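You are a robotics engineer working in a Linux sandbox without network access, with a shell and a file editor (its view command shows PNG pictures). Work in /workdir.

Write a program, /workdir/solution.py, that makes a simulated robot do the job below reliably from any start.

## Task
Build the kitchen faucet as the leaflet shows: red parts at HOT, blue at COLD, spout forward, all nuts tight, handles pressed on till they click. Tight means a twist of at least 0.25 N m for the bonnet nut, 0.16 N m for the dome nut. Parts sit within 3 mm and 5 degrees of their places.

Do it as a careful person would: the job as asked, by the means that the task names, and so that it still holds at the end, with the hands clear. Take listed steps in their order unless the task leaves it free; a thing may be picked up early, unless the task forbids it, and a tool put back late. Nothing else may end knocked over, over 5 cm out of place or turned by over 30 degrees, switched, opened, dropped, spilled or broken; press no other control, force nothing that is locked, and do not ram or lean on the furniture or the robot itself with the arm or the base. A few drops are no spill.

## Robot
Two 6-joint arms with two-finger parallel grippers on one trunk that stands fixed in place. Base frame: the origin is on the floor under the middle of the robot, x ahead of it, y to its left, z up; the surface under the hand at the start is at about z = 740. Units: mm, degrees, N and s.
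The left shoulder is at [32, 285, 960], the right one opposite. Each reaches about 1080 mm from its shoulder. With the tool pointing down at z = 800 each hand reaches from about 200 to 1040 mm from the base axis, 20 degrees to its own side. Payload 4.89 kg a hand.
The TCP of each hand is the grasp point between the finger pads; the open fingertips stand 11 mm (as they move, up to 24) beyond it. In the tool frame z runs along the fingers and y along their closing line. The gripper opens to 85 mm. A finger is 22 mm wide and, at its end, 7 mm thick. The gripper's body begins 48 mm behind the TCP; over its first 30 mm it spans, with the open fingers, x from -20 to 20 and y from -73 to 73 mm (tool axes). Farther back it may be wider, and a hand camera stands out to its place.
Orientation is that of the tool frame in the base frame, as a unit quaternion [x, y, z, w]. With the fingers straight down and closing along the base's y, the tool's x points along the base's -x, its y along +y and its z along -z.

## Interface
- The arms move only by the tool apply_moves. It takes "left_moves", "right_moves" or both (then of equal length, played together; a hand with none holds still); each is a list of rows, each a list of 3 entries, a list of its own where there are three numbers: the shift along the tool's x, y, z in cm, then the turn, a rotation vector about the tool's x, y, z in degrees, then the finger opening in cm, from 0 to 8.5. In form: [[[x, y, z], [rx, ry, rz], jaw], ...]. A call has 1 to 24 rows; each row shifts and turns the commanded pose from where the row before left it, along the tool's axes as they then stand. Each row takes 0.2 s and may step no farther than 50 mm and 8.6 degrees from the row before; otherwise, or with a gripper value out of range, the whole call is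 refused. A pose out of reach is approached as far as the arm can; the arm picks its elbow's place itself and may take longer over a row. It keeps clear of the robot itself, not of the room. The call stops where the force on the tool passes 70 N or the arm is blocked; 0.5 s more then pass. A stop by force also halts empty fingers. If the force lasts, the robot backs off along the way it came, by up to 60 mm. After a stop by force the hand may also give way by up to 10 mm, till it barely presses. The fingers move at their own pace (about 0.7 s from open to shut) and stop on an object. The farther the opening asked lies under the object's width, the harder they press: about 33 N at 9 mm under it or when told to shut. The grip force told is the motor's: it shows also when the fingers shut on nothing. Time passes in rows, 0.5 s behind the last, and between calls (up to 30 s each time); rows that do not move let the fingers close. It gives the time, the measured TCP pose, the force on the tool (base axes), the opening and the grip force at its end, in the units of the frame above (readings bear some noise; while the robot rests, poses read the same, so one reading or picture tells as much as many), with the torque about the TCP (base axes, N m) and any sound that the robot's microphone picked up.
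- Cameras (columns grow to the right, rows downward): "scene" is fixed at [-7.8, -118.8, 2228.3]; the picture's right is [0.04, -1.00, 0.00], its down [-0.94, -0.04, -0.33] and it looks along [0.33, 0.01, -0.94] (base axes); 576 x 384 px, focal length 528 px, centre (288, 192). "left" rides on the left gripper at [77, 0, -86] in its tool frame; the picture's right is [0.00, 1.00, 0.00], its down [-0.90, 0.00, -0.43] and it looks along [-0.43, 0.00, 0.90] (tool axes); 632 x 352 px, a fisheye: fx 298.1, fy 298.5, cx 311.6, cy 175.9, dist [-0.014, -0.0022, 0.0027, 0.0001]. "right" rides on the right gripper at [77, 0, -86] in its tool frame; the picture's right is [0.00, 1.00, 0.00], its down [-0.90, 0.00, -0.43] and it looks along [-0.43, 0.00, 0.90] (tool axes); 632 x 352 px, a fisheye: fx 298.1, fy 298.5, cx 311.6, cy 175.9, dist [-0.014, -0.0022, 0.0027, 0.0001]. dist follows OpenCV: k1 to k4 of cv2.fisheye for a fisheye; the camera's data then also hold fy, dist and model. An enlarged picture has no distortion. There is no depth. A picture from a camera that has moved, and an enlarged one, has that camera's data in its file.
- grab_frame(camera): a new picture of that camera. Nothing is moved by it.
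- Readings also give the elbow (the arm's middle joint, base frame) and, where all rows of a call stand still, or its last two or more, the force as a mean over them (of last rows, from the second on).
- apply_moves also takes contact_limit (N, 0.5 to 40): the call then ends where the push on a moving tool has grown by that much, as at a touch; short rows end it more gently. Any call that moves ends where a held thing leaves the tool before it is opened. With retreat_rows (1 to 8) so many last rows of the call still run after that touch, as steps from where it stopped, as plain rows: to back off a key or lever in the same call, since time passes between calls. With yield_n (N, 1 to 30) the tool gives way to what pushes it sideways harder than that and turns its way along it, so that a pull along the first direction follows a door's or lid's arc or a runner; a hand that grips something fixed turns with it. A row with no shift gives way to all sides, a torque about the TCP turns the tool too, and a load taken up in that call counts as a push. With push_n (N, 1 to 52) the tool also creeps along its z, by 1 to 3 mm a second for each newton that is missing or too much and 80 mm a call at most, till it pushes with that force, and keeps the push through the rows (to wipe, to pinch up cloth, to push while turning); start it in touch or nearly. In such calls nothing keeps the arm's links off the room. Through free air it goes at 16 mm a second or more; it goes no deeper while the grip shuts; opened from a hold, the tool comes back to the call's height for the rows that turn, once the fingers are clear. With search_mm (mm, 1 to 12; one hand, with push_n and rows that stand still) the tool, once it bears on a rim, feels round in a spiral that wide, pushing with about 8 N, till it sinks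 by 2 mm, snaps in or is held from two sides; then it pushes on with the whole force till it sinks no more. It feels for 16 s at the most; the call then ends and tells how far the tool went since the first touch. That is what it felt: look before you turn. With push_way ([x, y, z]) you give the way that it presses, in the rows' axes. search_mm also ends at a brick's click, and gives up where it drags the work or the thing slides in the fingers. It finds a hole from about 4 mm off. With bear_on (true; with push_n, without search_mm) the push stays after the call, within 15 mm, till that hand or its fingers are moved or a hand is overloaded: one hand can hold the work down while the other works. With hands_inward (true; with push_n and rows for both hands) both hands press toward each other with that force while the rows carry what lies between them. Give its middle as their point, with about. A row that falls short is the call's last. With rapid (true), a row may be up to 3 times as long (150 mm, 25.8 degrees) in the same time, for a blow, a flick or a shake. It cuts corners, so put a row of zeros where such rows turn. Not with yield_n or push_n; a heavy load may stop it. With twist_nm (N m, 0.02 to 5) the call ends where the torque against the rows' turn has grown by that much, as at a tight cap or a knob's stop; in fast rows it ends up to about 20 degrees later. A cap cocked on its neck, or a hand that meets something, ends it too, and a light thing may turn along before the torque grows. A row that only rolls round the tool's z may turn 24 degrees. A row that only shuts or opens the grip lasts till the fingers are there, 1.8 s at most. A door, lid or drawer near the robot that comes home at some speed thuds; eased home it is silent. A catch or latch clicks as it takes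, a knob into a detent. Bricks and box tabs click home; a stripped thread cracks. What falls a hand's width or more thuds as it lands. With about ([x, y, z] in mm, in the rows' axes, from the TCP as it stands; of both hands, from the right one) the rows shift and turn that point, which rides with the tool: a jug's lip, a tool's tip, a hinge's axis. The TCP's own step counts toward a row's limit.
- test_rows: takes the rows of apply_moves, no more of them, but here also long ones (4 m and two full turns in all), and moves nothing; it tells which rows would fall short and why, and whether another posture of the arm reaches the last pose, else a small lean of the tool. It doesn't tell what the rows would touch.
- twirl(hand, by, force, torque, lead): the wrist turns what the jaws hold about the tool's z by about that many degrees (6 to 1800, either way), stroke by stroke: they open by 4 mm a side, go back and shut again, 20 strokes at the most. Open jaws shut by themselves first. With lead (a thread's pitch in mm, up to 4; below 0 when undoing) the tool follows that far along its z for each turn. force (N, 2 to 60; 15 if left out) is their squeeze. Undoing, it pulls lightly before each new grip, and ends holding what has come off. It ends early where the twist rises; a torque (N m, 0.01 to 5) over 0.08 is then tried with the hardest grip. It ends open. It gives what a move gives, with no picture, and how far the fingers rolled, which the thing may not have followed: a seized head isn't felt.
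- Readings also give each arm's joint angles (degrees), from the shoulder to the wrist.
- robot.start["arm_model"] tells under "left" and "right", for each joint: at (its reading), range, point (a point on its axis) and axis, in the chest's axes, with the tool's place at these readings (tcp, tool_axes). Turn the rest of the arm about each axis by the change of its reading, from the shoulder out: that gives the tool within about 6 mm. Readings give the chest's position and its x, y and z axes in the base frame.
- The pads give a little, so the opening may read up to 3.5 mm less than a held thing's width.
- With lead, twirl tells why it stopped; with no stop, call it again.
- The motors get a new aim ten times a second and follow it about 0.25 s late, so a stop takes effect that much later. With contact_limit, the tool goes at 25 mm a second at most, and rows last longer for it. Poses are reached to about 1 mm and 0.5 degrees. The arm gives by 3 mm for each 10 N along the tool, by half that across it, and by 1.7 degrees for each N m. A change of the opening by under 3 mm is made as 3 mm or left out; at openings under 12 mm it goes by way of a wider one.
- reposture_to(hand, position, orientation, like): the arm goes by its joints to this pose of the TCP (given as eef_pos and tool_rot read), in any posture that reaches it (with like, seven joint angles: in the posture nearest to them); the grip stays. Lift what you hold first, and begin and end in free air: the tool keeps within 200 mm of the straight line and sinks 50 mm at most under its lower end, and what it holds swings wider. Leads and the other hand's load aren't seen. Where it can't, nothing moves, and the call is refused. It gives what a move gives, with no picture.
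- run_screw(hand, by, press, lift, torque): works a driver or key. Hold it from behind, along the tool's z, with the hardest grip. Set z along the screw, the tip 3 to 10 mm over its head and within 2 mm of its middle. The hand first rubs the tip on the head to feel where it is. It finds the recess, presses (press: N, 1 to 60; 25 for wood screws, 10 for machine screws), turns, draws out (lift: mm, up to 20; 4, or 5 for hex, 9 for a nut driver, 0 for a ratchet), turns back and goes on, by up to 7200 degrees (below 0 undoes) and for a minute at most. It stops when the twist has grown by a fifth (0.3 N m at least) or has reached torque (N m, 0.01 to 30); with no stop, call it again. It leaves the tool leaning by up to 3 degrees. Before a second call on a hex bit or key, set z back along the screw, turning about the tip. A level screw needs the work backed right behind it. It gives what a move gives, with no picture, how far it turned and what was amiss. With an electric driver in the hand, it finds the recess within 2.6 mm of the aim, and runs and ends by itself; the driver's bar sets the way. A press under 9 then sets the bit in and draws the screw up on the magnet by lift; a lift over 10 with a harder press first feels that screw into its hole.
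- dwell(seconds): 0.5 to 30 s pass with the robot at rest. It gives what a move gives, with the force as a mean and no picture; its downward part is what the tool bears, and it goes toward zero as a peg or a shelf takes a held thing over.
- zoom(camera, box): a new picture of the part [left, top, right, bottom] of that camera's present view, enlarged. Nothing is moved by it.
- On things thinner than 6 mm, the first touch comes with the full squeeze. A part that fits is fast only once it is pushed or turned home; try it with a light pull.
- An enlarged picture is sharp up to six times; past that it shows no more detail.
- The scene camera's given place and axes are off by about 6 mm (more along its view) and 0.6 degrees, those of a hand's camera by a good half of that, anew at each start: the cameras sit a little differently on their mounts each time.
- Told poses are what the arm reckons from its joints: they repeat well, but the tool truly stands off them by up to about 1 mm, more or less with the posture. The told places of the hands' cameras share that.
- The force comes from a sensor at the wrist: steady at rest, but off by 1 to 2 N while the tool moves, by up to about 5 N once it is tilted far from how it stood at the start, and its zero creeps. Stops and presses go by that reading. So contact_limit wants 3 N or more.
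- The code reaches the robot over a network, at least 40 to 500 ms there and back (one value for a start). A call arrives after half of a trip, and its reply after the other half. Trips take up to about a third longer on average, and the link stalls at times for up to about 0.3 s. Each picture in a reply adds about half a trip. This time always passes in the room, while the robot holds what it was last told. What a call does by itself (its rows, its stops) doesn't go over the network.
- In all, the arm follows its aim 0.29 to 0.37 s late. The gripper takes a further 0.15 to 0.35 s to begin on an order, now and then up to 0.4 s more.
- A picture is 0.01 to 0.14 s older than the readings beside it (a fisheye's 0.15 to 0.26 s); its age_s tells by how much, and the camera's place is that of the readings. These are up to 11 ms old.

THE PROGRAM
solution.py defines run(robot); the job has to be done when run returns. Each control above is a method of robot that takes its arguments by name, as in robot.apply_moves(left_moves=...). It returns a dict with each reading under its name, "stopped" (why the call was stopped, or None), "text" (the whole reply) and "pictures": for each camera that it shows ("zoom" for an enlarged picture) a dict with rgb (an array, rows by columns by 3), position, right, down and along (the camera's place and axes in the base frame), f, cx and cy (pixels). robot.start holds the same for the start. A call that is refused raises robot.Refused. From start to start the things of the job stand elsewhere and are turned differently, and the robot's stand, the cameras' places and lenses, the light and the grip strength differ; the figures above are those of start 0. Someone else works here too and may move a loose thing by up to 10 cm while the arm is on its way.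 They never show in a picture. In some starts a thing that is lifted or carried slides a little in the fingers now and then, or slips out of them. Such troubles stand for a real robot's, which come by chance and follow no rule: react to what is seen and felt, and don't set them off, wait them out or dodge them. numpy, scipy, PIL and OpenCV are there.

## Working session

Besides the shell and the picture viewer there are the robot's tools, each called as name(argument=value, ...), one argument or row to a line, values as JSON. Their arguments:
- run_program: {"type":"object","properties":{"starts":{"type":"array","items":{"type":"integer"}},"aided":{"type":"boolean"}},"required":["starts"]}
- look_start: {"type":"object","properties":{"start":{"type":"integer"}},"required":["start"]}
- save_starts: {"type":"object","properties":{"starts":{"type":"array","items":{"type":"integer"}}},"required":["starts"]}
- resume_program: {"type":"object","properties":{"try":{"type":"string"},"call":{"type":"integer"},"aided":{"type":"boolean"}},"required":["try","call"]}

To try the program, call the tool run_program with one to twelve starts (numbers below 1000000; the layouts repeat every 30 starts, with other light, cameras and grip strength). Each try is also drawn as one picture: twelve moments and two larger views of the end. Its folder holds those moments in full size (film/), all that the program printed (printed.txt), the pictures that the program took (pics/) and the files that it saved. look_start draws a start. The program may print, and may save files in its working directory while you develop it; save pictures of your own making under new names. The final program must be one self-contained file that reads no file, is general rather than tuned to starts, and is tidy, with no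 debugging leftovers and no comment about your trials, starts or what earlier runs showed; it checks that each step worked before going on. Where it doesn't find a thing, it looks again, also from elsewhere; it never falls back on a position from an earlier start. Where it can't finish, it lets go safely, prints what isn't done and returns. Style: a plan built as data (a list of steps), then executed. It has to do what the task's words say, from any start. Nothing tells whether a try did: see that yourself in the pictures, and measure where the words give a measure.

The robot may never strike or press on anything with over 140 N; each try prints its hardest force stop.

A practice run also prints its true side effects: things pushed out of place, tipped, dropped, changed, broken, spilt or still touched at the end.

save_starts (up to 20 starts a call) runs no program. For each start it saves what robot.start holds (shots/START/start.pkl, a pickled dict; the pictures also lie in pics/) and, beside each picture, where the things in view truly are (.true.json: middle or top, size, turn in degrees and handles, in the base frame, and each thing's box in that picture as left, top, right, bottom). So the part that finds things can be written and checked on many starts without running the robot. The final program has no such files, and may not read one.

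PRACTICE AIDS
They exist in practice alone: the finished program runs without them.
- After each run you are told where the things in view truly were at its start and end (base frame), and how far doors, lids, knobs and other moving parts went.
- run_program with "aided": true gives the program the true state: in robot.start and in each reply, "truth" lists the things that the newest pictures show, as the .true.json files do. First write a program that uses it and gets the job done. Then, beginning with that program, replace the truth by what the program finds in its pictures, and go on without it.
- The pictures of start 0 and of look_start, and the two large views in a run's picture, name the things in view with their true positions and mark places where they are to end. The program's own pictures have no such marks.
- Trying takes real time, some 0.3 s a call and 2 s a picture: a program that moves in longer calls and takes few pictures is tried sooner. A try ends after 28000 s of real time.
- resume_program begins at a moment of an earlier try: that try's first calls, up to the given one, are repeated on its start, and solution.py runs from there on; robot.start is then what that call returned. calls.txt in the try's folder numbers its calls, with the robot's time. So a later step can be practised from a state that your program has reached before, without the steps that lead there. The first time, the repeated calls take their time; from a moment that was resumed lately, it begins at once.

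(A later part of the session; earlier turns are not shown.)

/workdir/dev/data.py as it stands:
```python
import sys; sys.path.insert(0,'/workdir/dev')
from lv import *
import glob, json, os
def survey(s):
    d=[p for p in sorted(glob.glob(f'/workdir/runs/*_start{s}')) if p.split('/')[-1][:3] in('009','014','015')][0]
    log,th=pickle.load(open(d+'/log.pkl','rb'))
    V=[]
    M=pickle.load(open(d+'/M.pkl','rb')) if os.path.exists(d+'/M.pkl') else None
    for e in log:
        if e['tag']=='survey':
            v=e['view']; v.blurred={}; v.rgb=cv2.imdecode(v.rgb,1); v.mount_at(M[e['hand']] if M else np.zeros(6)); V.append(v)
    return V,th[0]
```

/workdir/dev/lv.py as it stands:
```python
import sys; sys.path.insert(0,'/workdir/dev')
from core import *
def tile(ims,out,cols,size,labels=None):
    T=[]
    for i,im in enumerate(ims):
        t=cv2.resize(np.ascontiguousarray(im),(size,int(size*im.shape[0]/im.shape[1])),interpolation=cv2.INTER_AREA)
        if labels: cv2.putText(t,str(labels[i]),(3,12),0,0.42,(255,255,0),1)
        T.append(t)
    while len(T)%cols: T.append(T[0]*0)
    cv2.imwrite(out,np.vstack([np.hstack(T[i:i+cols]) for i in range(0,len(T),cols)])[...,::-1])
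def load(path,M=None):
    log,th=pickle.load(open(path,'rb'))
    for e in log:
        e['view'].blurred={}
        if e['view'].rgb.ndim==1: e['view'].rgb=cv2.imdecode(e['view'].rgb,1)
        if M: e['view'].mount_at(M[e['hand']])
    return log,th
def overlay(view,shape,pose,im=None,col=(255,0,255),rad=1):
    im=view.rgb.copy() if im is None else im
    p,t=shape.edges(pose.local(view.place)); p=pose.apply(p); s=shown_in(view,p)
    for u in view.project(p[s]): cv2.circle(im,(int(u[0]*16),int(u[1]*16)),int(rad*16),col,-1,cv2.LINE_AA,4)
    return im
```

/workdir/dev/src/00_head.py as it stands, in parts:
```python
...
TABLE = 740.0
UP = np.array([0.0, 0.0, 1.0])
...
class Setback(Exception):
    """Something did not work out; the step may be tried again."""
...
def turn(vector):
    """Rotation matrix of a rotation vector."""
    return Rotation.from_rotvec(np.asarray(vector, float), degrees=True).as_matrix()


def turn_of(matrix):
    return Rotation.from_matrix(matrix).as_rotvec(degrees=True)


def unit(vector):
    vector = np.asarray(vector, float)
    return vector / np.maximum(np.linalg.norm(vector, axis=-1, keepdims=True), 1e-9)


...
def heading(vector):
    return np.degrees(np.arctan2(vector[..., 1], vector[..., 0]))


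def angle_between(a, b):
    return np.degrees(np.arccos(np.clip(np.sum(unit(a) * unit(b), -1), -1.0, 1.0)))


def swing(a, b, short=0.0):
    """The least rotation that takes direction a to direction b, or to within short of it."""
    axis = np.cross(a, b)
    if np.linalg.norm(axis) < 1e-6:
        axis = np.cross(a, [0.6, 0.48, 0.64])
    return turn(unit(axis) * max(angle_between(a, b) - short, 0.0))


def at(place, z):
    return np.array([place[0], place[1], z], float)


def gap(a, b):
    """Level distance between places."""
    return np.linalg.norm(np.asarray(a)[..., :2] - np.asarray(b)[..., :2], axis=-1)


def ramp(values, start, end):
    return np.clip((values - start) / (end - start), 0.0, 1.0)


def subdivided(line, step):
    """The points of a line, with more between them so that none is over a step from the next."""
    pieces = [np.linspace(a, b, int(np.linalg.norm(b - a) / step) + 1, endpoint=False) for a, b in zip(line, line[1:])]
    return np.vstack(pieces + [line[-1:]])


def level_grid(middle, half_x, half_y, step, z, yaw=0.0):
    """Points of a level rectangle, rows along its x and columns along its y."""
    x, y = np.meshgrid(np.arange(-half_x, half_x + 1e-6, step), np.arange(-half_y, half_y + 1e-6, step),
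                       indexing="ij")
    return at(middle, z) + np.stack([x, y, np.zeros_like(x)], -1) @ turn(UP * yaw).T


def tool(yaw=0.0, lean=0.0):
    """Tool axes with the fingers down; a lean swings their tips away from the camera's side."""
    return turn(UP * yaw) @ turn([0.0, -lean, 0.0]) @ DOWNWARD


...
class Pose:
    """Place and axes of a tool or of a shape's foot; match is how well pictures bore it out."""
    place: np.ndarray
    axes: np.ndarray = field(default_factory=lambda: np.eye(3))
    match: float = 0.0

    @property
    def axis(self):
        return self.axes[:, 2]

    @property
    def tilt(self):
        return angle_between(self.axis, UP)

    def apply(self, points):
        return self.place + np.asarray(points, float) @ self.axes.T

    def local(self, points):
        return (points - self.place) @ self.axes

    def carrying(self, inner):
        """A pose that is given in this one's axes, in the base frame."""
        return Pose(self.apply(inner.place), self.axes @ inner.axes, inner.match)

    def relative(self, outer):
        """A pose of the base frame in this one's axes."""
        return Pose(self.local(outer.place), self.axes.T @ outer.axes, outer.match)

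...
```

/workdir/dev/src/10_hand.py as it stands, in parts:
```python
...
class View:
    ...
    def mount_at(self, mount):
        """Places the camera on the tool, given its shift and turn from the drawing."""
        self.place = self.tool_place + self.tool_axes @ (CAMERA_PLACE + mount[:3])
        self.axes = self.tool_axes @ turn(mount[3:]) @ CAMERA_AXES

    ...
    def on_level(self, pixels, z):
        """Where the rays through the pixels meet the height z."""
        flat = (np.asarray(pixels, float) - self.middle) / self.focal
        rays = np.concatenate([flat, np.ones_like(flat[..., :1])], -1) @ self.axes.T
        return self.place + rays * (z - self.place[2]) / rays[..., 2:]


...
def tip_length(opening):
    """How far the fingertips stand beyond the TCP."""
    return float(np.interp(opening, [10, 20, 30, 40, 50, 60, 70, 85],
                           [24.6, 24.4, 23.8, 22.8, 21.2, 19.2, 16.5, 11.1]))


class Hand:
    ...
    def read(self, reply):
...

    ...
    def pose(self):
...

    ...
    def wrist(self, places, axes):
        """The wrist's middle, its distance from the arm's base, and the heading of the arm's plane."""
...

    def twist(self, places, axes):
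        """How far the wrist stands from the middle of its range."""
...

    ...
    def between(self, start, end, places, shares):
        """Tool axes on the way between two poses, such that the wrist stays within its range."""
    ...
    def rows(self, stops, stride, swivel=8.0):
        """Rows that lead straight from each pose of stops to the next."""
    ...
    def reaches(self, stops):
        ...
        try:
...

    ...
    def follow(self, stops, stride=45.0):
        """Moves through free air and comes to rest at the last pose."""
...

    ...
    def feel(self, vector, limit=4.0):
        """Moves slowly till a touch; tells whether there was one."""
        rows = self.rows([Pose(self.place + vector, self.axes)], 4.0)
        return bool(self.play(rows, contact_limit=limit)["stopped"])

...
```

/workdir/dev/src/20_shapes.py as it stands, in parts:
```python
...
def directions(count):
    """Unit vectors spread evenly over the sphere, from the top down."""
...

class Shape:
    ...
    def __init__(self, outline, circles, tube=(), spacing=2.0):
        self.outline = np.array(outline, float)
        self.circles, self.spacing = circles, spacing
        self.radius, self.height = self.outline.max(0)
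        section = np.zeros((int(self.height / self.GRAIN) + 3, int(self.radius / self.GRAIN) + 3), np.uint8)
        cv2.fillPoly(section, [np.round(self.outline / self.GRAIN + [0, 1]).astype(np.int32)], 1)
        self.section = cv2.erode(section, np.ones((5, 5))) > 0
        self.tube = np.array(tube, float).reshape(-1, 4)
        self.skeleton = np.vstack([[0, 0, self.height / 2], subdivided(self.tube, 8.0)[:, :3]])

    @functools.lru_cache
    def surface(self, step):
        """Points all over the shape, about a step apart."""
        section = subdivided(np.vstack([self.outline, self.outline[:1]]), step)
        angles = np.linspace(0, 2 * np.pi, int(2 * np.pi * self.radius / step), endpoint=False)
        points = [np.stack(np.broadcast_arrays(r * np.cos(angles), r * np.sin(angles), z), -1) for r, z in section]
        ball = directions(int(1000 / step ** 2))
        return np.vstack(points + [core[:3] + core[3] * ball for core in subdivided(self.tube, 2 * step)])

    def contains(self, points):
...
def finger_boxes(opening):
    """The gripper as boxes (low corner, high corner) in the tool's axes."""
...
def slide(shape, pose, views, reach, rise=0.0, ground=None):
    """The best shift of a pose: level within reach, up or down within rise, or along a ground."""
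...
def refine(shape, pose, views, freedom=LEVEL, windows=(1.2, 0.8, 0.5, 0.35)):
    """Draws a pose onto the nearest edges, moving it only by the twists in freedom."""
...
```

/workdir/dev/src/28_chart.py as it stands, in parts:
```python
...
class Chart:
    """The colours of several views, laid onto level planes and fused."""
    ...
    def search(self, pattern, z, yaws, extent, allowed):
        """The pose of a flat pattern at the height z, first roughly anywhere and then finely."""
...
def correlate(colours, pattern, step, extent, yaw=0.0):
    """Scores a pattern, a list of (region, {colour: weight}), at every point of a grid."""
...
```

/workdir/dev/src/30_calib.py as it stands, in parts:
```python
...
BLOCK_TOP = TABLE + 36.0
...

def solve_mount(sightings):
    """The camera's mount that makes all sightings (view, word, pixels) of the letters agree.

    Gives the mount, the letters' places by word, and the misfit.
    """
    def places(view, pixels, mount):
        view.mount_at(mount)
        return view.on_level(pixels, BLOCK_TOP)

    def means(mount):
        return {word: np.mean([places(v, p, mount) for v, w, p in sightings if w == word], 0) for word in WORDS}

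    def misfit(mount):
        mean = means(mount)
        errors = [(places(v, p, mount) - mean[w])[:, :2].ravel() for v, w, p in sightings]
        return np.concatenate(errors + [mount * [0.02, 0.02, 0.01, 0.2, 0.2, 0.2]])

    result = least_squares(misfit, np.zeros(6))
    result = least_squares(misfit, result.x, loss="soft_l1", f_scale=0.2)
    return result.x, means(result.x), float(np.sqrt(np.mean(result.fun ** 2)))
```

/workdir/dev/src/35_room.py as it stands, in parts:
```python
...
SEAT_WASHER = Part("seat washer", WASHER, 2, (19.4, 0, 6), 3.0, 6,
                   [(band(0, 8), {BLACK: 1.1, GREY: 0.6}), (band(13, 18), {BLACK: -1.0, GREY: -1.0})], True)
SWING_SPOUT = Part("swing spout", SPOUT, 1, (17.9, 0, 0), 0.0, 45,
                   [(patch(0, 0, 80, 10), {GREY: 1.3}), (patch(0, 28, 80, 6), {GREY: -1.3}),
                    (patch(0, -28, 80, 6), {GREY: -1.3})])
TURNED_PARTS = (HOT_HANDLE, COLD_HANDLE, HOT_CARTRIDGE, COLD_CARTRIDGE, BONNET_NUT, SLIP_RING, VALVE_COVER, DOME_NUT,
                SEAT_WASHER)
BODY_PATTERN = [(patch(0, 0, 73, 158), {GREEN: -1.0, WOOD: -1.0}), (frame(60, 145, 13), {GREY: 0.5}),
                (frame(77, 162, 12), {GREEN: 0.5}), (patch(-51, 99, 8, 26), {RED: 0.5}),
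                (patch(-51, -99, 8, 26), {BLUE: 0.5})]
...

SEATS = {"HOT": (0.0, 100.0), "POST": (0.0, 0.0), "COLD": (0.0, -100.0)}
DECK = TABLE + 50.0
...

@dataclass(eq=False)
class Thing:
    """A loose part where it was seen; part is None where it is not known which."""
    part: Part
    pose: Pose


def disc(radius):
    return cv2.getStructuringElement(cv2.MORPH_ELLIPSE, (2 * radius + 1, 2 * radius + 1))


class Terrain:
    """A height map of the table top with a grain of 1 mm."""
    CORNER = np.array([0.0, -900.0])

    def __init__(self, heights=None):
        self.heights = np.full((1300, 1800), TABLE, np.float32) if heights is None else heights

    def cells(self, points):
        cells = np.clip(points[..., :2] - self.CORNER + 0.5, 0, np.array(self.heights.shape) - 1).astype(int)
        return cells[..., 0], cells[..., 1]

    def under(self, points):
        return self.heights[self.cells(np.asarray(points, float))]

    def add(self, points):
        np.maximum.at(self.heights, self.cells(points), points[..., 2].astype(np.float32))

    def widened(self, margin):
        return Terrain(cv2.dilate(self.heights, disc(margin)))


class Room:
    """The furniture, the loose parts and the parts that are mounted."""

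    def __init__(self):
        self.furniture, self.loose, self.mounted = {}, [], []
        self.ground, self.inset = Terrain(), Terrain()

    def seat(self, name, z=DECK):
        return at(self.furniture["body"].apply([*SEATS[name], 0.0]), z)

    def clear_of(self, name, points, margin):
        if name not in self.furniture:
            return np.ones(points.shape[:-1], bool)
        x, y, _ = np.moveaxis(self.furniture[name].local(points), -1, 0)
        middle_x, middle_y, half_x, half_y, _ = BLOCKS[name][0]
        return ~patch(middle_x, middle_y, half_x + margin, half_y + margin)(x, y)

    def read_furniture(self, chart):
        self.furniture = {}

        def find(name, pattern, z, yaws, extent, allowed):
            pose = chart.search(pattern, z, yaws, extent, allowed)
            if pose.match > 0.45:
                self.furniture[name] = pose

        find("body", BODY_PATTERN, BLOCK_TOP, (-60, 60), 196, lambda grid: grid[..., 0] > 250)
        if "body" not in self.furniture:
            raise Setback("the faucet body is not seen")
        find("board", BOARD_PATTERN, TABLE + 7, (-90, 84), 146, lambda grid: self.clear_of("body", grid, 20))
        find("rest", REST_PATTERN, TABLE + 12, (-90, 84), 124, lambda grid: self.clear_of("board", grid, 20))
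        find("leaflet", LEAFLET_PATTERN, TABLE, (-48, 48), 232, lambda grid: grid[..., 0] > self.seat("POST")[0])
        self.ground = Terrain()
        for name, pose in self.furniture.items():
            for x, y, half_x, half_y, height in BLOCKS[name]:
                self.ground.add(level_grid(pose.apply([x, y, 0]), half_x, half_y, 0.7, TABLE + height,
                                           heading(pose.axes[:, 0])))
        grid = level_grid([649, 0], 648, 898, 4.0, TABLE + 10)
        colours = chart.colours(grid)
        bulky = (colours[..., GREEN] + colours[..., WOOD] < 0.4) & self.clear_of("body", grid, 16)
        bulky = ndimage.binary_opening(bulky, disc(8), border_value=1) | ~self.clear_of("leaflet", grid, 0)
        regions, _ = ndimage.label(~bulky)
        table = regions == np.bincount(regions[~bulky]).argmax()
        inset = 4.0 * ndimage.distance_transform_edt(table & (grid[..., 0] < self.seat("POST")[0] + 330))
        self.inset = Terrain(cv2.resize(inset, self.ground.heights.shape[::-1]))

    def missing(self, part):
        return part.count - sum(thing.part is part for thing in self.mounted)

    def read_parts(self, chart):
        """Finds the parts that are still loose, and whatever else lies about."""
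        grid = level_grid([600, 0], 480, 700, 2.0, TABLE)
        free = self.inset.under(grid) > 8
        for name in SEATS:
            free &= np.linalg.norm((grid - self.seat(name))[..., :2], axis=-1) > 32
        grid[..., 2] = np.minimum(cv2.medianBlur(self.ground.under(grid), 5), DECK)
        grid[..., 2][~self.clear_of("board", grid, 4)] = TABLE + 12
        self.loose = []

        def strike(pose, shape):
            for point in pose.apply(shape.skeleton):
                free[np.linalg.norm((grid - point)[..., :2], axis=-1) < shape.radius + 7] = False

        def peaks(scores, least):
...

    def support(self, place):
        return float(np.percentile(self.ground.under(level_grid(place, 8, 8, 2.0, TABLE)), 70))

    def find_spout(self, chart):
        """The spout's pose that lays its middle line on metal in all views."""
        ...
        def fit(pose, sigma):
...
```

```bash
cd /workdir; cp -r dev/src /tmp/src_bak1
python3 - <<'E'
p='dev/src/00_head.py'; s=open(p).read()
s=s.replace('''    def apply(self, points):''','''    @property
    def inverse(self):
        return self.relative(Pose(np.zeros(3)))

    def apply(self, points):''')
open(p,'w').write(s)

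p='dev/src/10_hand.py'; s=open(p).read()
s=s.replace('''        rows = self.rows([Pose(self.place + vector, self.axes)], 4.0)''','''        rows = self.rows([Pose(self.place + vector, self.axes)], 3.0)''')
s=s.replace('''    @property
    def gripping(self):''','''    @property
    def load_pose(self):
        return self.pose.carrying(self.held)

    @property
    def gripping(self):''')
open(p,'w').write(s)

p='dev/src/20_shapes.py'; s=open(p).read()
s=s.replace('''        self.skeleton = np.vstack([[0, 0, self.height / 2], subdivided(self.tube, 8.0)[:, :3]])
''','''        self.skeleton = np.vstack([[0, 0, self.height / 2], subdivided(self.tube, 8.0)[:, :3]])
        self.middle = (self.skeleton.min(0) + self.skeleton.max(0)) / 2
        self.size = float(np.linalg.norm(self.surface(3.0) - self.middle, axis=-1).max())
''')
s=s.replace('''    @functools.lru_cache
    def surface''','''    @functools.cache
    def surface''')
open(p,'w').write(s)

p='dev/src/30_calib.py'; s=open(p).read()
a=s.index('def solve_mount')
s=s[:a]+'''def solve_mount(sightings):
    """The camera's mount that makes the sightings (view, word, pixels) of the letters agree."""
    def errors(mount):
        for view, _, _ in sightings:
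            view.mount_at(mount)
        places = [(word, view.on_level(pixels, BLOCK_TOP)[:, :2]) for view, word, pixels in sightings]
        return [(place - np.mean([p for w, p in places if w == word], 0)).ravel() for word, place in places]

    def misfit(mount):
        return np.concatenate(errors(mount) + [mount * [0.02, 0.02, 0.01, 0.2, 0.2, 0.2]])

    while len(sightings) >= 6:
        mount = least_squares(misfit, least_squares(misfit, np.zeros(6)).x, loss="soft_l1", f_scale=0.2).x
        spreads = [np.sqrt(np.mean(error ** 2)) for error in errors(mount)]
        if max(spreads) < 0.5:
            return mount
        sightings = [sighting for sighting, spread in zip(sightings, spreads) if spread < max(spreads)]
    raise Setback("the letters on the body are not seen well enough")
'''
open(p,'w').write(s)

p='dev/src/35_room.py'; s=open(p).read()
s=s.replace('''@dataclass(eq=False)
class Thing:
    """A loose part where it was seen; part is None where it is not known which."""
    part: Part
    pose: Pose
''','''@dataclass(eq=False)
class Thing:
    """Something loose where it was seen; part is None where it is not known which."""
    part: Part
    pose: Pose
    shape: Shape = None

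    def __post_init__(self):
        self.shape = self.shape or self.part.shape

    @property
    def middle(self):
        return self.pose.apply(self.shape.middle)


@dataclass(frozen=True)
class Fitting:
    """A part on its seat.

    guide: the shape that it is aimed at, and the level of that shape's foot.
    release, home: the levels of its foot when it is let go and when it is finished.
    """
    part: Part
    seat: str
    guide: tuple
    release: float
    home: float
''')
s=s.replace('''    def __init__(self, heights=None):
        self.heights = np.full((1300, 1800), TABLE, np.float32) if heights is None else heights
''','''    def __init__(self, heights=TABLE):
        self.heights = np.array(np.broadcast_to(heights, (1300, 1800)), np.float32)
''')
s=s.replace('''        return Terrain(cv2.dilate(self.heights, disc(margin)))''','''        return Terrain(cv2.dilate(self.heights, disc(margin) if margin < 10 else np.ones((2 * margin + 1,) * 2)))''')
a=s.index('class Room:'); b=s.index('    def clear_of')
s=s[:a]+'''class Room:
    """The furniture, the loose things and the fittings that are mounted."""

    def __init__(self):
        self.furniture, self.seats, self.loose, self.mounted = {}, {}, [], []
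        self.ground, self.inset = Terrain(TABLE + 280), Terrain()

    def on_seat(self, name, level):
        """The pose of something on a seat, with its x forward."""
        return Pose(at(self.seats[name], level), turn(UP * (heading(self.seats["HOT"] - self.seats["COLD"]) + 90)))

    def fixtures(self):
        bare = [Thing(None, self.on_seat(name, DECK), POST if name == "POST" else VALVE) for name in self.seats]
        return bare + [Thing(fitting.part, self.on_seat(fitting.seat, fitting.home)) for fitting in self.mounted]

    def terrain(self, aside=None):
        terrain = Terrain(self.ground.heights)
        for thing in self.fixtures() + self.loose:
            if thing is not aside:
                terrain.add(thing.pose.apply(thing.shape.surface(0.7)))
        return terrain

'''+s[b:]
s=s.replace('''        self.furniture = {}

        def find(''','''        def find(''')
s=s.replace('''            pose = chart.search(pattern, z, yaws, extent, allowed)
            if pose.match > 0.45:
                self.furniture[name] = pose

        find("body", BODY_PATTERN, BLOCK_TOP, (-60, 60), 196, lambda grid: grid[..., 0] > 250)
        if "body" not in self.furniture:
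            raise Setback("the faucet body is not seen")
''','''            pose = chart.search(pattern, z, yaws, extent, allowed)
            if pose.match > 0.45:
                self.furniture[name] = pose
            elif name == "body":
                raise Setback("the faucet body is not seen")

        find("body", BODY_PATTERN, BLOCK_TOP, (-60, 60), 196, lambda grid: grid[..., 0] > 250)
        self.seats = {name: self.furniture["body"].apply([0.0, y, 0.0]) for name, y in SEATS.items()}
''')
s=s.replace('self.seat("POST")[0]','self.seats["POST"][0]')
s=s.replace('SEATS = {"HOT": (0.0, 100.0), "POST": (0.0, 0.0), "COLD": (0.0, -100.0)}','SEATS = {"HOT": 100.0, "POST": 0.0, "COLD": -100.0}')
s=s.replace('''        return part.count - sum(thing.part is part for thing in self.mounted)''','''        return part.count - sum(fitting.part is part for fitting in self.mounted)''')
s=s.replace('''        for name in SEATS:
            free &= np.linalg.norm((grid - self.seat(name))[..., :2], axis=-1) > 32
''','')
a=s.index('        def strike(pose, shape):'); b=s.index('    def support(')
s=s[:a]+'''        def strike(thing, margin=7.0):
            for point in thing.pose.apply(thing.shape.skeleton):
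                free[gap(grid, point) < thing.shape.radius + margin] = False

        def note(thing):
            self.loose.append(thing)
            strike(thing)

        for fixture in self.fixtures():
            strike(fixture, 17.0)
        if self.missing(SWING_SPOUT) and (pose := self.find_spout(chart)).match > 0.4:
            note(Thing(SWING_SPOUT, pose))
        layers = {level: chart.colours(grid + UP * level) for level in {part.level for part in TURNED_PARTS}}
        for part in TURNED_PARTS:
            scores = correlate(layers[part.level], part.pattern, 2.0, 40)
            for _ in range(self.missing(part)):
                best = np.unravel_index(np.argmax(scores * free), scores.shape)
                if scores[best] * free[best] > 0.45:
                    note(Thing(part, self.standing_at(grid[best], float(scores[best]))))
        for thing in self.loose:
            strike(thing, 12.0)
        colours = layers[6]
        coloured = colours[..., [BRASS, RED, BLUE]].sum(-1) + colours[..., BLACK] * (grid[..., 2] < DECK)
        odd = np.where(self.clear_of("body", grid, 16), colours[..., SEEN] - colours[..., GREEN] - colours[..., WOOD],
                       coloured * ~self.clear_of("body", grid, -4))
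        blobs, count = ndimage.label(ndimage.binary_opening((odd > 0.6) & free, np.ones((3, 3))))
        for blob in (grid[blobs == k + 1] for k in range(count)):
            if 35 < len(blob) < 1000:
                note(Thing(None, self.standing_at(blob.mean(0)), WASHER if len(blob) < 120 else BONNET))

'''+s[b:]
s=s.replace('''    def support(self, place):
        return float(np.percentile(self.ground.under(level_grid(place, 8, 8, 2.0, TABLE)), 70))
''','''    def standing_at(self, place, match=0.0):
        return Pose(at(place, np.percentile(self.ground.under(level_grid(place, 8, 8, 2.0, TABLE)), 70)), match=match)
''')
open(p,'w').write(s)
E
python3 dev/t_room.py 0 1 2 3 4 5 6 7 8 9 10 11 12 13 14 15 16 17 18 19 2>&1 | grep -o -E "^[0-9]+ [0-9.+]+s [0-9]+|STRAY[^;]*|[a-z ]+ [0-9.]+ !![0-9]+|Error.*" | tr '\n' ' '
```

```text
0 2.3+3.3s 20 STRAY [197.4  -86.25 740.  ] 0.00 STRAY [220.78  71.37 740.  ] 0.00 STRAY [260.42 -97.08 740.  ] 0.00 STRAY [256.    73.68 740.  ] 0.00 STRAY [ 275.45 -292.94  740.  ] 0.00 STRAY [857. 252. 740.] 0.00 1 2.2+3.1s 17 STRAY [225.78  67.96 740.  ] 0.00 STRAY [ 656.89 -659.52  740.  ] 0.00 STRAY [ 747.56 -663.69  740.  ] 0.00 2 2.2+3.3s 16 STRAY [216.38  68.48 740.  ] 0.00 STRAY [215.49 -80.23 740.  ] 0.00 3 2.2+3.2s 16 STRAY [214.41  70.05 740.  ] 0.00 STRAY [219.79 -82.61 740.  ] 0.00 4 2.2+3.2s 19 STRAY [250.71  81.01 740.  ] 0.00 STRAY [265.3  -92.63 740.  ] 0.00 STRAY [ 274.37 -288.3   740.  ] 0.00 STRAY [274.74 285.12 740.  ] 0.00 STRAY [ 696.88 -104.52  740.  ] 0.00 5 2.2+3.1s 14 6 2.1+3.3s 17 STRAY [478.99 537.49 740.  ] 0.00 STRAY [ 479.68 -572.41  740.  ] 0.00 STRAY [831.77   2.4  740.  ] 0.00 7 2.2+3.3s 17 STRAY [ 671.38 -665.36  740.  ] 0.00 STRAY [ 680.55 -690.19  740.  ] 0.00 STRAY [ 737.97 -672.91  740.  ] 0.00 8 2.3+3.3s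 16 STRAY [791.19  92.87 740.  ] 0.00 STRAY [810.16 -60.08 740.  ] 0.00 9 2.2+3.2s 14 10 2.3+3.3s 16 STRAY [217.29 -73.35 740.  ] 0.00 STRAY [218.02  71.49 740.  ] 0.00 11 2.2+3.3s 17 STRAY [216.69 -73.66 740.  ] 0.00 STRAY [217.44  75.99 740.  ] 0.00 STRAY [537.8  696.82 740.  ] 0.00 12 2.2+3.1s 16 STRAY [736.14 694.82 740.  ] 0.00 STRAY [822.47 694.74 740.  ] 0.00 13 2.2+3.3s 16 STRAY [221.14  75.09 740.  ] 0.00 STRAY [218.5  -81.92 740.  ] 0.00 14 2.3+3.2s 14 15 2.3+3.4s 17 STRAY [223.01 -77.54 740.  ] 0.00 STRAY [223.93  71.71 740.  ] 0.00 STRAY [ 764.76 -673.75  740.  ] 0.00 16 2.3+3.3s 16 STRAY [ 523.   -696.94  740.  ] 0.00 STRAY [ 719. -698.  740.] 0.00 17 2.3+3.4s 20 STRAY [224.32  83.11 740.  ] 0.00 STRAY [263.05  82.12 740.  ] 0.00 STRAY [273.61 -93.48 740.  ] 0.00 STRAY [273.92 301.   740.  ] 0.00 STRAY [ 278.81 -312.68  740.  ] 0.00 STRAY [728.5  -54.94 740.  ] 0.00 18 2.3+3.4s 19 STRAY [ 661.27 -672.42  740.  ] 0.00 STRAY [ 733.21 -670.66  740.  ] 0.00 STRAY [ 768.77 -691.98  740.  ] 0.00 STRAY [ 808.01 -657.83  740.  ] 0.00 STRAY [ 830.37 -690.2   740.  ] 0.00 19 2.3+3.5s 17 STRAY [196.28 -77.26 740.  ] 0.00 STRAY [216.01  69.03 740.  ] 0.00 STRAY [221.44 -80.89 740.  ] 0.00 
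```

```bash
cd /workdir; cat > t3.py <<'E'
import sys; sys.path.insert(0,'dev')
from data import *
ims=[]
PAL=np.array([[60,140,90],[200,200,200],[130,80,30],[230,190,0],[255,0,0],[0,0,255],[0,0,0]],float)
for s in map(int,sys.argv[1:]):
    V,th=survey(s); C=Chart(V); R=Room(); R.read_furniture(C); R.read_parts(C)
    g=level_grid([600,0],480,700,2.0,TABLE+6); c=C.colours(g)
    im=(c[...,:7]@PAL/np.maximum(c[...,:7].sum(-1,keepdims=True),1e-3)+(1-c[...,7:])*[255,0,255]).clip(0,255).astype(np.uint8)
    m=(R.inset.under(g)>8); im[m^ndimage.binary_erosion(m,iterations=2)]=(0,255,255)
    for t in R.loose:
        cv2.circle(im,(int((t.pose.place[1]+700)/2),int((t.pose.place[0]-120)/2)),14,(255,0,0) if t.part is None else (255,255,0),1)
    ims.append(im[::-1,::-1])
tile(ims,'pics/a.png',2,700)
E
python3 t3.py 0 4 6 18
```

```text
(no output)
```

View /workdir/pics/a.png

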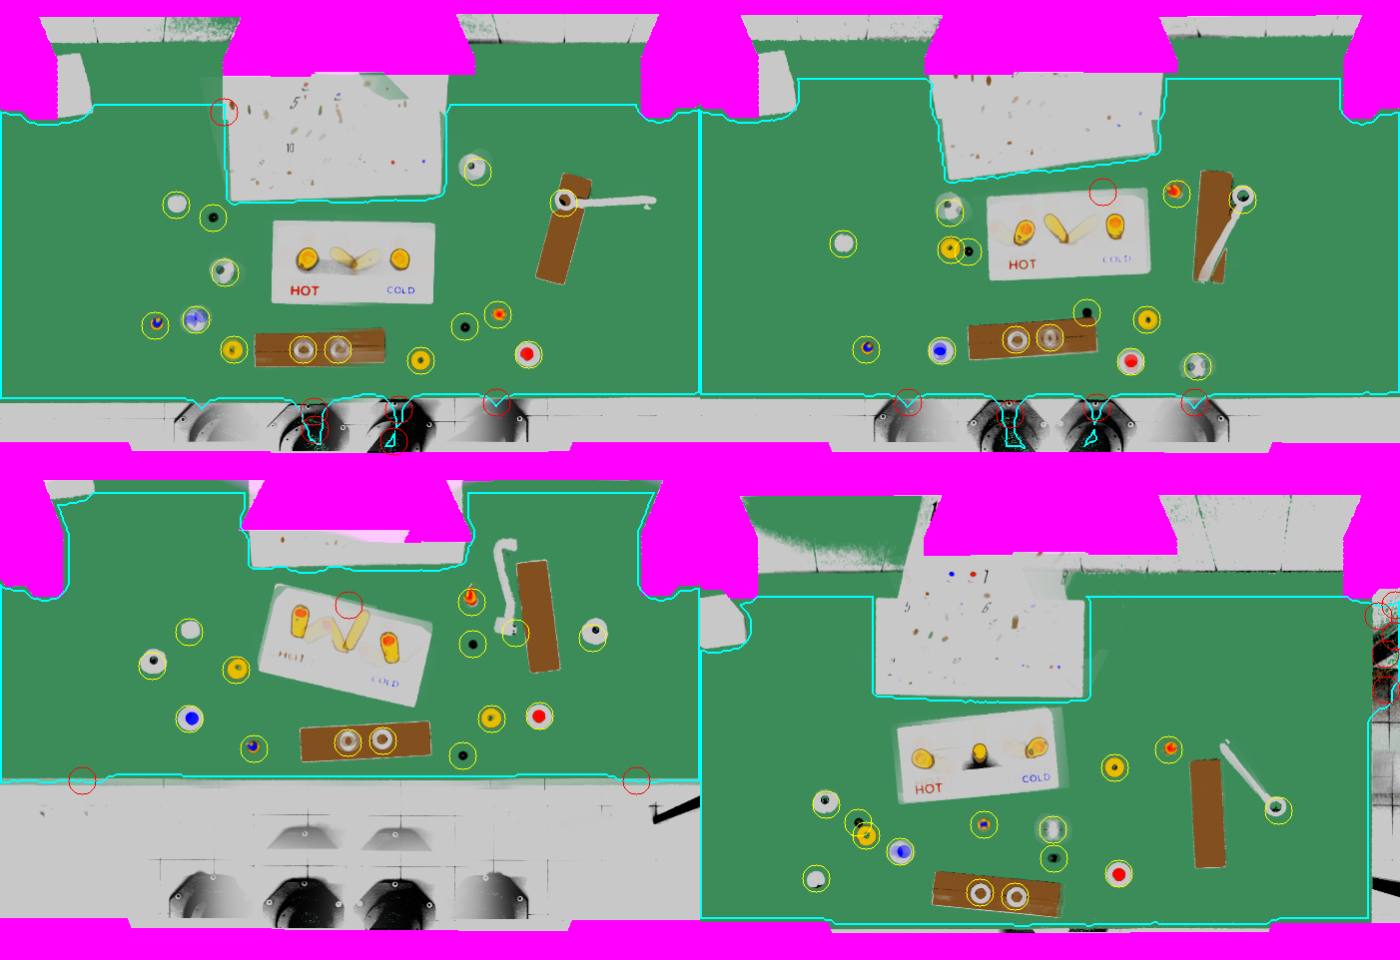

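```bash
cd /workdir; python3 - <<'E'
p='dev/src/35_room.py'; s=open(p).read()
s=s.replace('''        bulky = (colours[..., GREEN] + colours[..., WOOD] < 0.4) & self.clear_of("body", grid, 16)
''','''        bulky = (cv2.blur(colours[..., GREEN] + colours[..., WOOD], (5, 5)) < 0.5) & self.clear_of("body", grid, 16)
''')
s=s.replace('''        table = regions == np.bincount(regions[~bulky]).argmax()
''','''        table = ndimage.binary_opening(regions == np.bincount(regions[~bulky]).argmax(), disc(6))
''')
s=s.replace('''            if 35 < len(blob) < 1000:''','''            if 35 < len(blob) < 1000 and self.inset.under(blob).min() > 14:''')
s=s.replace('''(odd > 0.6) & free''','''(odd > 0.7) & free''')
open(p,'w').write(s)
E
cat > dev/src/40_motion.py <<'E'


# ---------------------------------------------------------------- moving about

PARKING = np.array([380.0, 520.0, 1080.0])
FLIGHT_LEVEL = TABLE + 120.0
CARRY_LEVEL = TABLE + 52.0


@functools.cache
def gripper_points(*openings):
    """Points all through the gripper at these openings, its camera and its flange, in the tool's axes."""
    boxes = [box for opening in openings for box in finger_boxes(opening)[:-1]]
    boxes += [finger_boxes(85.0)[-1], ([55, -28, -125], [100, 28, -72]), ([-42, -42, -200], [42, 42, -110])]
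    points = []
    for low, high in boxes:
        step = 3.5 if high[2] > 0 else 12.0
        ticks = [np.linspace(a, b, int((b - a) / step) + 2) for a, b in zip(low, high)]
        points.append(np.stack(np.meshgrid(*ticks), -1).reshape(-1, 3))
    return np.vstack(points)


def arm_points(hand, pose, openings):
    """Points of the gripper and of the forearm's underside, with the tool at a pose."""
    plane = turn(UP * hand.wrist(pose.place, pose.axes)[2])
    forearm = level_grid(plane @ [-150, 60 * hand.side, 0], 200, 110, 20.0, -58.0, heading(plane[:, 0]))
    return np.vstack([pose.apply(gripper_points(*openings)), pose.apply(-242 * UP) + forearm.reshape(-1, 3)])


@dataclass
class Option:
    """A pose for a tool, the fingers' openings there, and the last straight stretch that leads to it."""
    cost: float
    hand: Hand
    pose: Pose
    openings: tuple
    runup: np.ndarray = field(default_factory=lambda: np.zeros(3))

    @property
    def start(self):
        return Pose(self.pose.place - self.runup, self.pose.axes)

    def like(self, other):
        return (self.hand is other.hand and np.linalg.norm(self.pose.place - other.pose.place) < 15
                and np.linalg.norm(turn_of(self.pose.axes.T @ other.pose.axes)) < 9)


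def cheapest(options, *extras):
    """Options in the order of their whole cost; the extra costs are worked out only where they matter."""
    heap = sorted((option.cost, k, 0) for k, option in enumerate(options))
    while heap:
        cost, k, stage = heapq.heappop(heap)
        if stage == len(extras):
            yield options[k]
        elif (extra := extras[stage](options[k])) < 40:
            heapq.heappush(heap, (cost + extra, k, stage + 1))


class Pilot:
    """Takes the hands about, clear of each other and of all that the room holds."""

    def __init__(self, room, hands):
        self.room, self.hands = room, hands

    def approach(self, options, aside=None):
        """Goes to the start of the best option that is clear and within reach, and gives that option or None."""
        terrain = self.room.terrain(aside)
        layers = [(terrain.widened(margin), weight, clear) for margin, weight, clear in
                  ((1, 500.0, 1.0), (4, 7.0, -1.5), (9, 2.0, -1.5))]

        def strain(option):
            return max(option.hand.strain(pose.place, pose.axes) for pose in (option.start, option.pose))

        def risk(option):
            points = arm_points(option.hand, option.pose, option.openings)
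            points = np.vstack([points - share * option.runup for share in (0.0, 0.3, 1.0)])
            return sum(weight * ramp(np.max(layer.under(points) - points[:, 2]), clear, clear + 4)
                       for layer, weight, clear in layers)

        refused = []
        for option in cheapest(options, strain, risk):
            if any(option.like(other) for other in refused):
                continue
            hand = option.hand
            self.make_way(hand)
            route = self.route(hand, option.start, option.openings[0])
            if hand.reaches(route + [option.pose]):
                if not hand.load:
                    hand.jaw = option.openings[0]
                hand.follow(route)
                return option
            refused.append(option)
            if len(refused) == 30:
                break
        return None

    def make_way(self, hand):
        for other in self.hands:
            if other is not hand:
                self.park(other)

    def park(self, hand):
        goal = Pose(PARKING * [1, hand.side, 1], tool())
        if np.linalg.norm(hand.place - goal.place) > 10:
            hand.follow(self.route(hand, goal, hand.jaw))

    def route(self, hand, goal, opening):
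        """Poses that lead up, across at a safe height and down to a goal; round the leaflet if that is shorter."""
        terrain = self.room.terrain().widened(16)
        routes = [self.crossing(hand, [], goal, opening, terrain)]
        top = max(pose.place[2] for pose in routes[0])
        if "leaflet" in self.room.furniture and top > max(hand.place[2], goal.place[2], TABLE + 220) + 1:
            left, right, front = self.room.furniture["leaflet"].apply([[-110, 330, 0], [-110, -330, 0], [-250, 0, 0]])
            routes += [self.crossing(hand, vias, goal, opening, terrain)
                       for vias in ([left], [right], [front], [left, right], [right, left])]
        route = min(routes, key=lambda poses: np.abs(np.diff([pose.place for pose in poses], axis=0) * [1, 1, 3]).sum())
        rise = [Pose(place, hand.axes) for place in subdivided(np.array([hand.place, route[1].place]), 18.0)]
        sink = [Pose(place, goal.axes) for place in subdivided(np.array([route[-2].place, goal.place]), 18.0)]
        return (rise[1:] + rise[-1:] if len(rise) > 2 else []) + route[2:-1] + (sink if len(sink) > 2 else [goal])

    @staticmethod
    def crossing(hand, vias, goal, opening, terrain):
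        """The hand's pose, poses along a line through the vias that keep over the terrain, and the goal."""
        start = hand.pose
        line = np.array([start.place, *vias, goal.place])
        lengths = np.concatenate([[0], np.cumsum(gap(line[1:], line[:-1]) + 1e-3)])
        spin = abs(hand.twist(goal.place, goal.axes) - hand.twist(start.place, start.axes))
        shares = np.linspace(0, 1, int(max(lengths[-1] / 30, (spin + angle_between(start.axis, goal.axis)) / 7)) + 2)
        places = np.stack([np.interp(shares * lengths[-1], lengths, line[:, k]) for k in range(3)], -1)
        places[:, 2] = np.interp(shares, [0, 1], line[[0, -1], 2])
        least = np.minimum(np.interp(shares, [0, 1], gap(line[[0, -1]], hand.base)), 320)
        outward = (places - hand.base) * [1, 1, 0]
        places += unit(outward) * np.maximum(least - gap(places, hand.base), 0)[:, None]
        poses = [Pose(*pair) for pair in zip(places, hand.between(start, goal, places, shares))]
        levels = []
        for pose in poses:
            points = arm_points(hand, pose, (float(round(hand.opening)), opening))
            if hand.load:
                points = np.vstack([points, pose.carrying(hand.held).apply(hand.load.shape.surface(5.0))])
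            rise = np.max(np.maximum(terrain.under(points) + 14, CARRY_LEVEL) - points[:, 2])
            levels.append(max(pose.place[2] + rise, 0.0 if hand.load else FLIGHT_LEVEL))
        levels = np.maximum(places[:, 2], ndimage.grey_dilation(levels, structure=-12.0 * np.maximum(
            np.abs(np.arange(-12, 13)) - 1, 0), mode="nearest"))
        return [start] + [Pose(at(pose.place, level), pose.axes) for pose, level in zip(poses, levels)] + [goal]
E
cat > dev/src/45_grips.py <<'E'


# ---------------------------------------------------------------- ways to grip and to lie

TUBE_POINT = np.array([60.0, 0.0, 22.8])
TUBE_WAY = unit(SPOUT.tube[2, :3] - SPOUT.tube[1, :3])
SPOUT_STANCE = turn([0.0, -11.0, 0.0]) @ UP


def gripping_at(point, axes, width, across=0.0, depth=0.0):
    """The tool pose that has a point between the pads, a depth behind the fingertips."""
    return Pose(point - axes @ [across, 0.0, tip_length(width) - depth], axes)


def straight_grip(part):
    """The tool's pose in a part's axes in which it is mounted."""
    if part is SWING_SPOUT:
        return gripping_at(TUBE_POINT, tool(), part.wall[0], depth=8.0)
    return gripping_at(UP * part.bite, tool(), part.wall[0])


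@functools.cache
def grips(part):
    """Tool poses in a part's axes that hold it well, each with a cost that grows with its slant."""
    width, low, high = part.wall
    if part is SWING_SPOUT:
        ways = [(turn(TUBE_WAY * roll) @ tool(spin, lean), depth, abs(roll) / 6 + abs(lean) / 10 + (8 - depth) / 3)
                for roll, spin, lean, depth in itertools.product(range(-170, 181, 10), (0, 180), (0, -15, 15, -30, 30),
                                                                 (8, 5, 3))]
        return [(cost, gripping_at(TUBE_POINT, axes, width, depth=depth)) for axes, depth, cost in ways]
    wall = np.linspace(low, high, 25)[:, None] * UP
    fingers = gripper_points(width + 1.0)
    found = []
    for lean, across, higher in itertools.product(range(-170, 181, 10), (0, -4, 4, -8, 8), (0, 1.5, 3, 5, 8)):
        grip = gripping_at(wall[12], tool(0, lean), width, across, wall[12, 2] - part.bite - higher)
        x, _, z = grip.local(wall).T
        held = np.mean((np.abs(x) < 10) & (z < tip_length(width)))
        if held * (high - low) > 2 and not part.shape.contains(grip.apply(fingers)).any():
            found.append((abs(lean) / 8 + abs(across) / 8 + higher / 4 + 3 * (1 - held), grip))
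    least = min(cost for cost, _ in found)
    return [(cost - least, Pose(turn(UP * spin) @ grip.place, turn(UP * spin) @ grip.axes))
            for cost, grip in found for spin in range(0, 360, 15)]


def is_straight(part, grip):
    """Whether a part that is gripped so can be mounted."""
    forward = part is not SWING_SPOUT or grip.axes[0, 0] < 0
    return forward and angle_between(grip.axis, -UP) < (16 if part is SWING_SPOUT else 11)


def lying(shape, axes, spot):
    """The pose in which a shape with these axes rests on a spot."""
    return Pose(spot - at(axes @ shape.middle, (shape.surface(3.0) @ axes[2]).min()), axes)


def fit_pose(shape, pose, views):
    """A part's pose in close views, from one that is roughly right."""
    if shape is SPOUT:
        guesses = [Pose(pose.apply(SPOUT.middle - turn([roll, 0, 0]) @ SPOUT.middle), pose.axes @ turn([roll, 0, 0]))
                   for roll in (0, -15, 15, -30, 30)]
        fits = [refine(shape, slide(shape, guess, views, 10, 8), views, FREE, (4, 3, 2, 1.2, 0.8, 0.5)) for guess in guesses]
        return max(fits, key=lambda fit: fit.match)
    pose = refine(shape, slide(shape, pose, views, 8, 4), views, FREE)
    return refine(shape, Pose(pose.place), views, SHIFT) if pose.tilt < 4 else pose


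def search_pose(part, spot, views, ground):
    """The pose of a turned part that lies or leans in any way near a spot."""
    shape, guesses = part.shape, []
    for axis in directions(130):
        if axis[2] > -0.1 or not part.reversible:
            pose = lying(shape, swing(UP, axis), spot)
            guesses.append(slide(shape, pose, views, 12, 0, ground))
    guesses.sort(key=lambda guess: -guess.match)
    fits = [refine(shape, slide(shape, guess, views, 4, 6), views, FREE, (2, 1.5, 1.2, 0.8, 0.5, 0.35))
            for guess in guesses[:10]]
    pose = max(fits, key=lambda fit: fit.match)
    if part.reversible and pose.tilt > 90:
        return pose.carrying(Pose(UP * shape.height, DOWNWARD, pose.match))
    return pose
E
cat > t2.py <<'E'
import sys,time; sys.path.insert(0,'dev')
from meas import *
from data import survey
P={p.name:p for p in TURNED_PARTS}
for s in (3,5,6,7,9,11):
    V,th=survey(s); C=Chart(V); R=Room(); R.read_furniture(C); R.read_parts(C)
    M=pickle.load(open(f'runs/009_start{s}/M.pkl','rb')); log,_=load(f'runs/009_start{s}/log.pkl',M)
    print(s,[t.pose.place for t in R.loose if t.part is None])
    vs=[e['view'] for e in log if e['tag']=='spout']; T=[e['thing'] for e in log if e['tag']=='spout'][0]
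    g=[t for t in R.loose if t.part is SWING_SPOUT][0].pose
    for pair in ((0,1),(1,2),(0,1,2)):
        t0=time.time(); p=fit_pose(SPOUT,g,[vs[k] for k in pair]); print('  spout',p.place,p.axis,f'{p.match:.2f} tilt {p.tilt:.1f}/{T["tilt"]} {time.time()-t0:.1f}s', 'moved',p.place-g.place)
    E=[e for e in log if e['tag']=='part' and e['thing']['name']=='seat washer']
    for a,b in zip(E,E[1:]):
        if a['thing'] is b['thing'] or a['thing']==b['thing']:
            T=a['thing']; g=min([t for t in R.loose if t.part is SEAT_WASHER],key=lambda t:gap(t.pose.place,T['centre'])).pose
            p=fit_pose(WASHER,g,[a['view'],b['view']]); t0=time.time(); q=search_pose(SEAT_WASHER,g.place,[a['view'],b['view']],R.ground)
            print('  washer',T['centre'],T['tilt'],g.place,'fit',p.apply(WASHER.middle),f'{p.tilt:.0f} {p.match:.2f}','search',q.apply(WASHER.middle),f'{q.tilt:.0f} {q.match:.2f} {time.time()-t0:.1f}s')
for p in list(P.values())+[SWING_SPOUT]:
    t0=time.time(); print(p.name,len(grips(p)),f'{time.time()-t0:.1f}s',end='; ')
E
python3 t2.py
```

```text
3 []
  spout [ 550.41 -395.72  757.43] [-0.11 -0.25  0.96] 0.49 tilt 15.8/17 0.7s moved [ 0.12  2.06 -6.09]
  spout [ 550.38 -395.51  758.39] [-0.11 -0.25  0.96] 0.47 tilt 15.8/17 0.7s moved [ 0.09  2.28 -5.13]
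  spout [ 550.41 -395.46  758.48] [-0.11 -0.25  0.96] 0.42 tilt 15.9/17 1.0s moved [ 0.12  2.32 -5.05]
  washer [388.0, 10.0, 749.0] 0 [390.  10. 746.] fit [388.56   9.22 748.92] 0 0.99 search [388.66   9.31 748.81] 2 1.00 1.4s
  washer [385.0, 154.0, 747.0] 28 [386. 152. 740.] fit [384.66 152.79 745.77] 4 0.45 search [384.91 152.61 746.93] 27 0.91 1.4s
5 []
  spout [ 543.97 -434.74  758.96] [-0.04 -0.27  0.96] 0.45 tilt 15.8/17 0.8s moved [-0.07  2.97 -3.43]
  spout [ 544.18 -434.89  758.16] [-0.04 -0.27  0.96] 0.41 tilt 15.9/17 0.7s moved [ 0.14  2.82 -4.22]
  spout [ 544.07 -434.4   758.43] [-0.04 -0.29  0.96] 0.34 tilt 17.0/17 1.0s moved [ 0.04  3.31 -3.96]
  washer [258.0, -52.0, 754.0] 34 [258. -54. 746.] fit [258.13 -51.95 753.21] 9 0.46 search [257.99 -51.8  753.52] 33 0.90 1.3s
6 [array([834.33,  14.56, 740.  ])]
  spout [ 774.32 -331.86  759.7 ] [ 0.22  0.97 -0.02] 0.35 tilt 91.3/90 0.7s moved [ -0.32   0.03 -10.49]
  spout [ 774.56 -332.29  758.53] [ 0.2   0.98 -0.  ] 0.48 tilt 90.2/90 0.6s moved [ -0.09  -0.41 -11.66]
  spout [ 774.56 -332.28  758.54] [ 0.2   0.98 -0.  ] 0.43 tilt 90.2/90 0.9s moved [ -0.09  -0.39 -11.65]
7 [array([ 737.4 , -672.78,  740.  ])]
  spout [ 480.97 -343.38  740.42] [-0.02 -0.05  1.  ] 0.55 tilt 3.3/2 0.8s moved [ 0.05  0.2  -9.65]
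  spout [ 480.71 -344.14  739.88] [-0.01 -0.04  1.  ] 0.49 tilt 2.4/2 0.7s moved [ -0.21  -0.57 -10.19]
  spout [ 480.64 -343.96  739.97] [-0.01 -0.04  1.  ] 0.46 tilt 2.5/2 0.9s moved [ -0.27  -0.38 -10.11]
  washer [366.0, 125.0, 747.0] 24 [364. 126. 740.] fit [364.85 125.3  746.24] 23 0.89 search [364.85 125.29 746.25] 23 0.92 1.4s
  washer [299.0, 221.0, 748.0] 34 [298. 220. 746.] fit [298.08 222.74 750.12] 14 0.56 search [298.12 220.45 747.72] 33 0.95 1.6s
9 []
  spout [ 493.49 -370.81  762.07] [-0.42  0.9  -0.11] 0.38 tilt 96.3/96 0.8s moved [ 3.29 -2.01 -0.13]
  spout [ 493.1  -371.04  761.28] [-0.4   0.91 -0.09] 0.40 tilt 95.3/96 0.8s moved [ 2.9  -2.24 -0.91]
  spout [ 493.2  -371.06  761.37] [-0.4   0.91 -0.1 ] 0.41 tilt 95.9/96 1.0s moved [ 3.   -2.25 -0.83]
11 []
  spout [ 540.77 -517.9   747.25] [-0.18 -0.37  0.91] 0.58 tilt 24.1/24 0.8s moved [0.94 8.56 0.45]
  spout [ 540.57 -517.94  747.21] [-0.17 -0.37  0.91] 0.66 tilt 23.9/24 0.7s moved [0.73 8.53 0.41]
  spout [ 540.63 -518.01  747.22] [-0.17 -0.36  0.92] 0.60 tilt 23.6/24 1.0s moved [0.8  8.45 0.41]
  washer [311.0, -129.0, 758.0] 0 [ 312. -130.  755.] fit [ 310.97 -128.08  757.73] 0 0.93 search [ 311.   -128.11  757.68] 1 0.94 1.6s
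hot handle 20304 0.4s; cold handle 20304 0.4s; hot cartridge 5496 0.2s; cold cartridge 5496 0.2s; bonnet nut 16080 0.3s; slip ring 8640 0.2s; valve cover 15360 0.4s; dome nut 18336 0.4s; seat washer 3984 0.1s; swing spout 1080 0.0s; 
```

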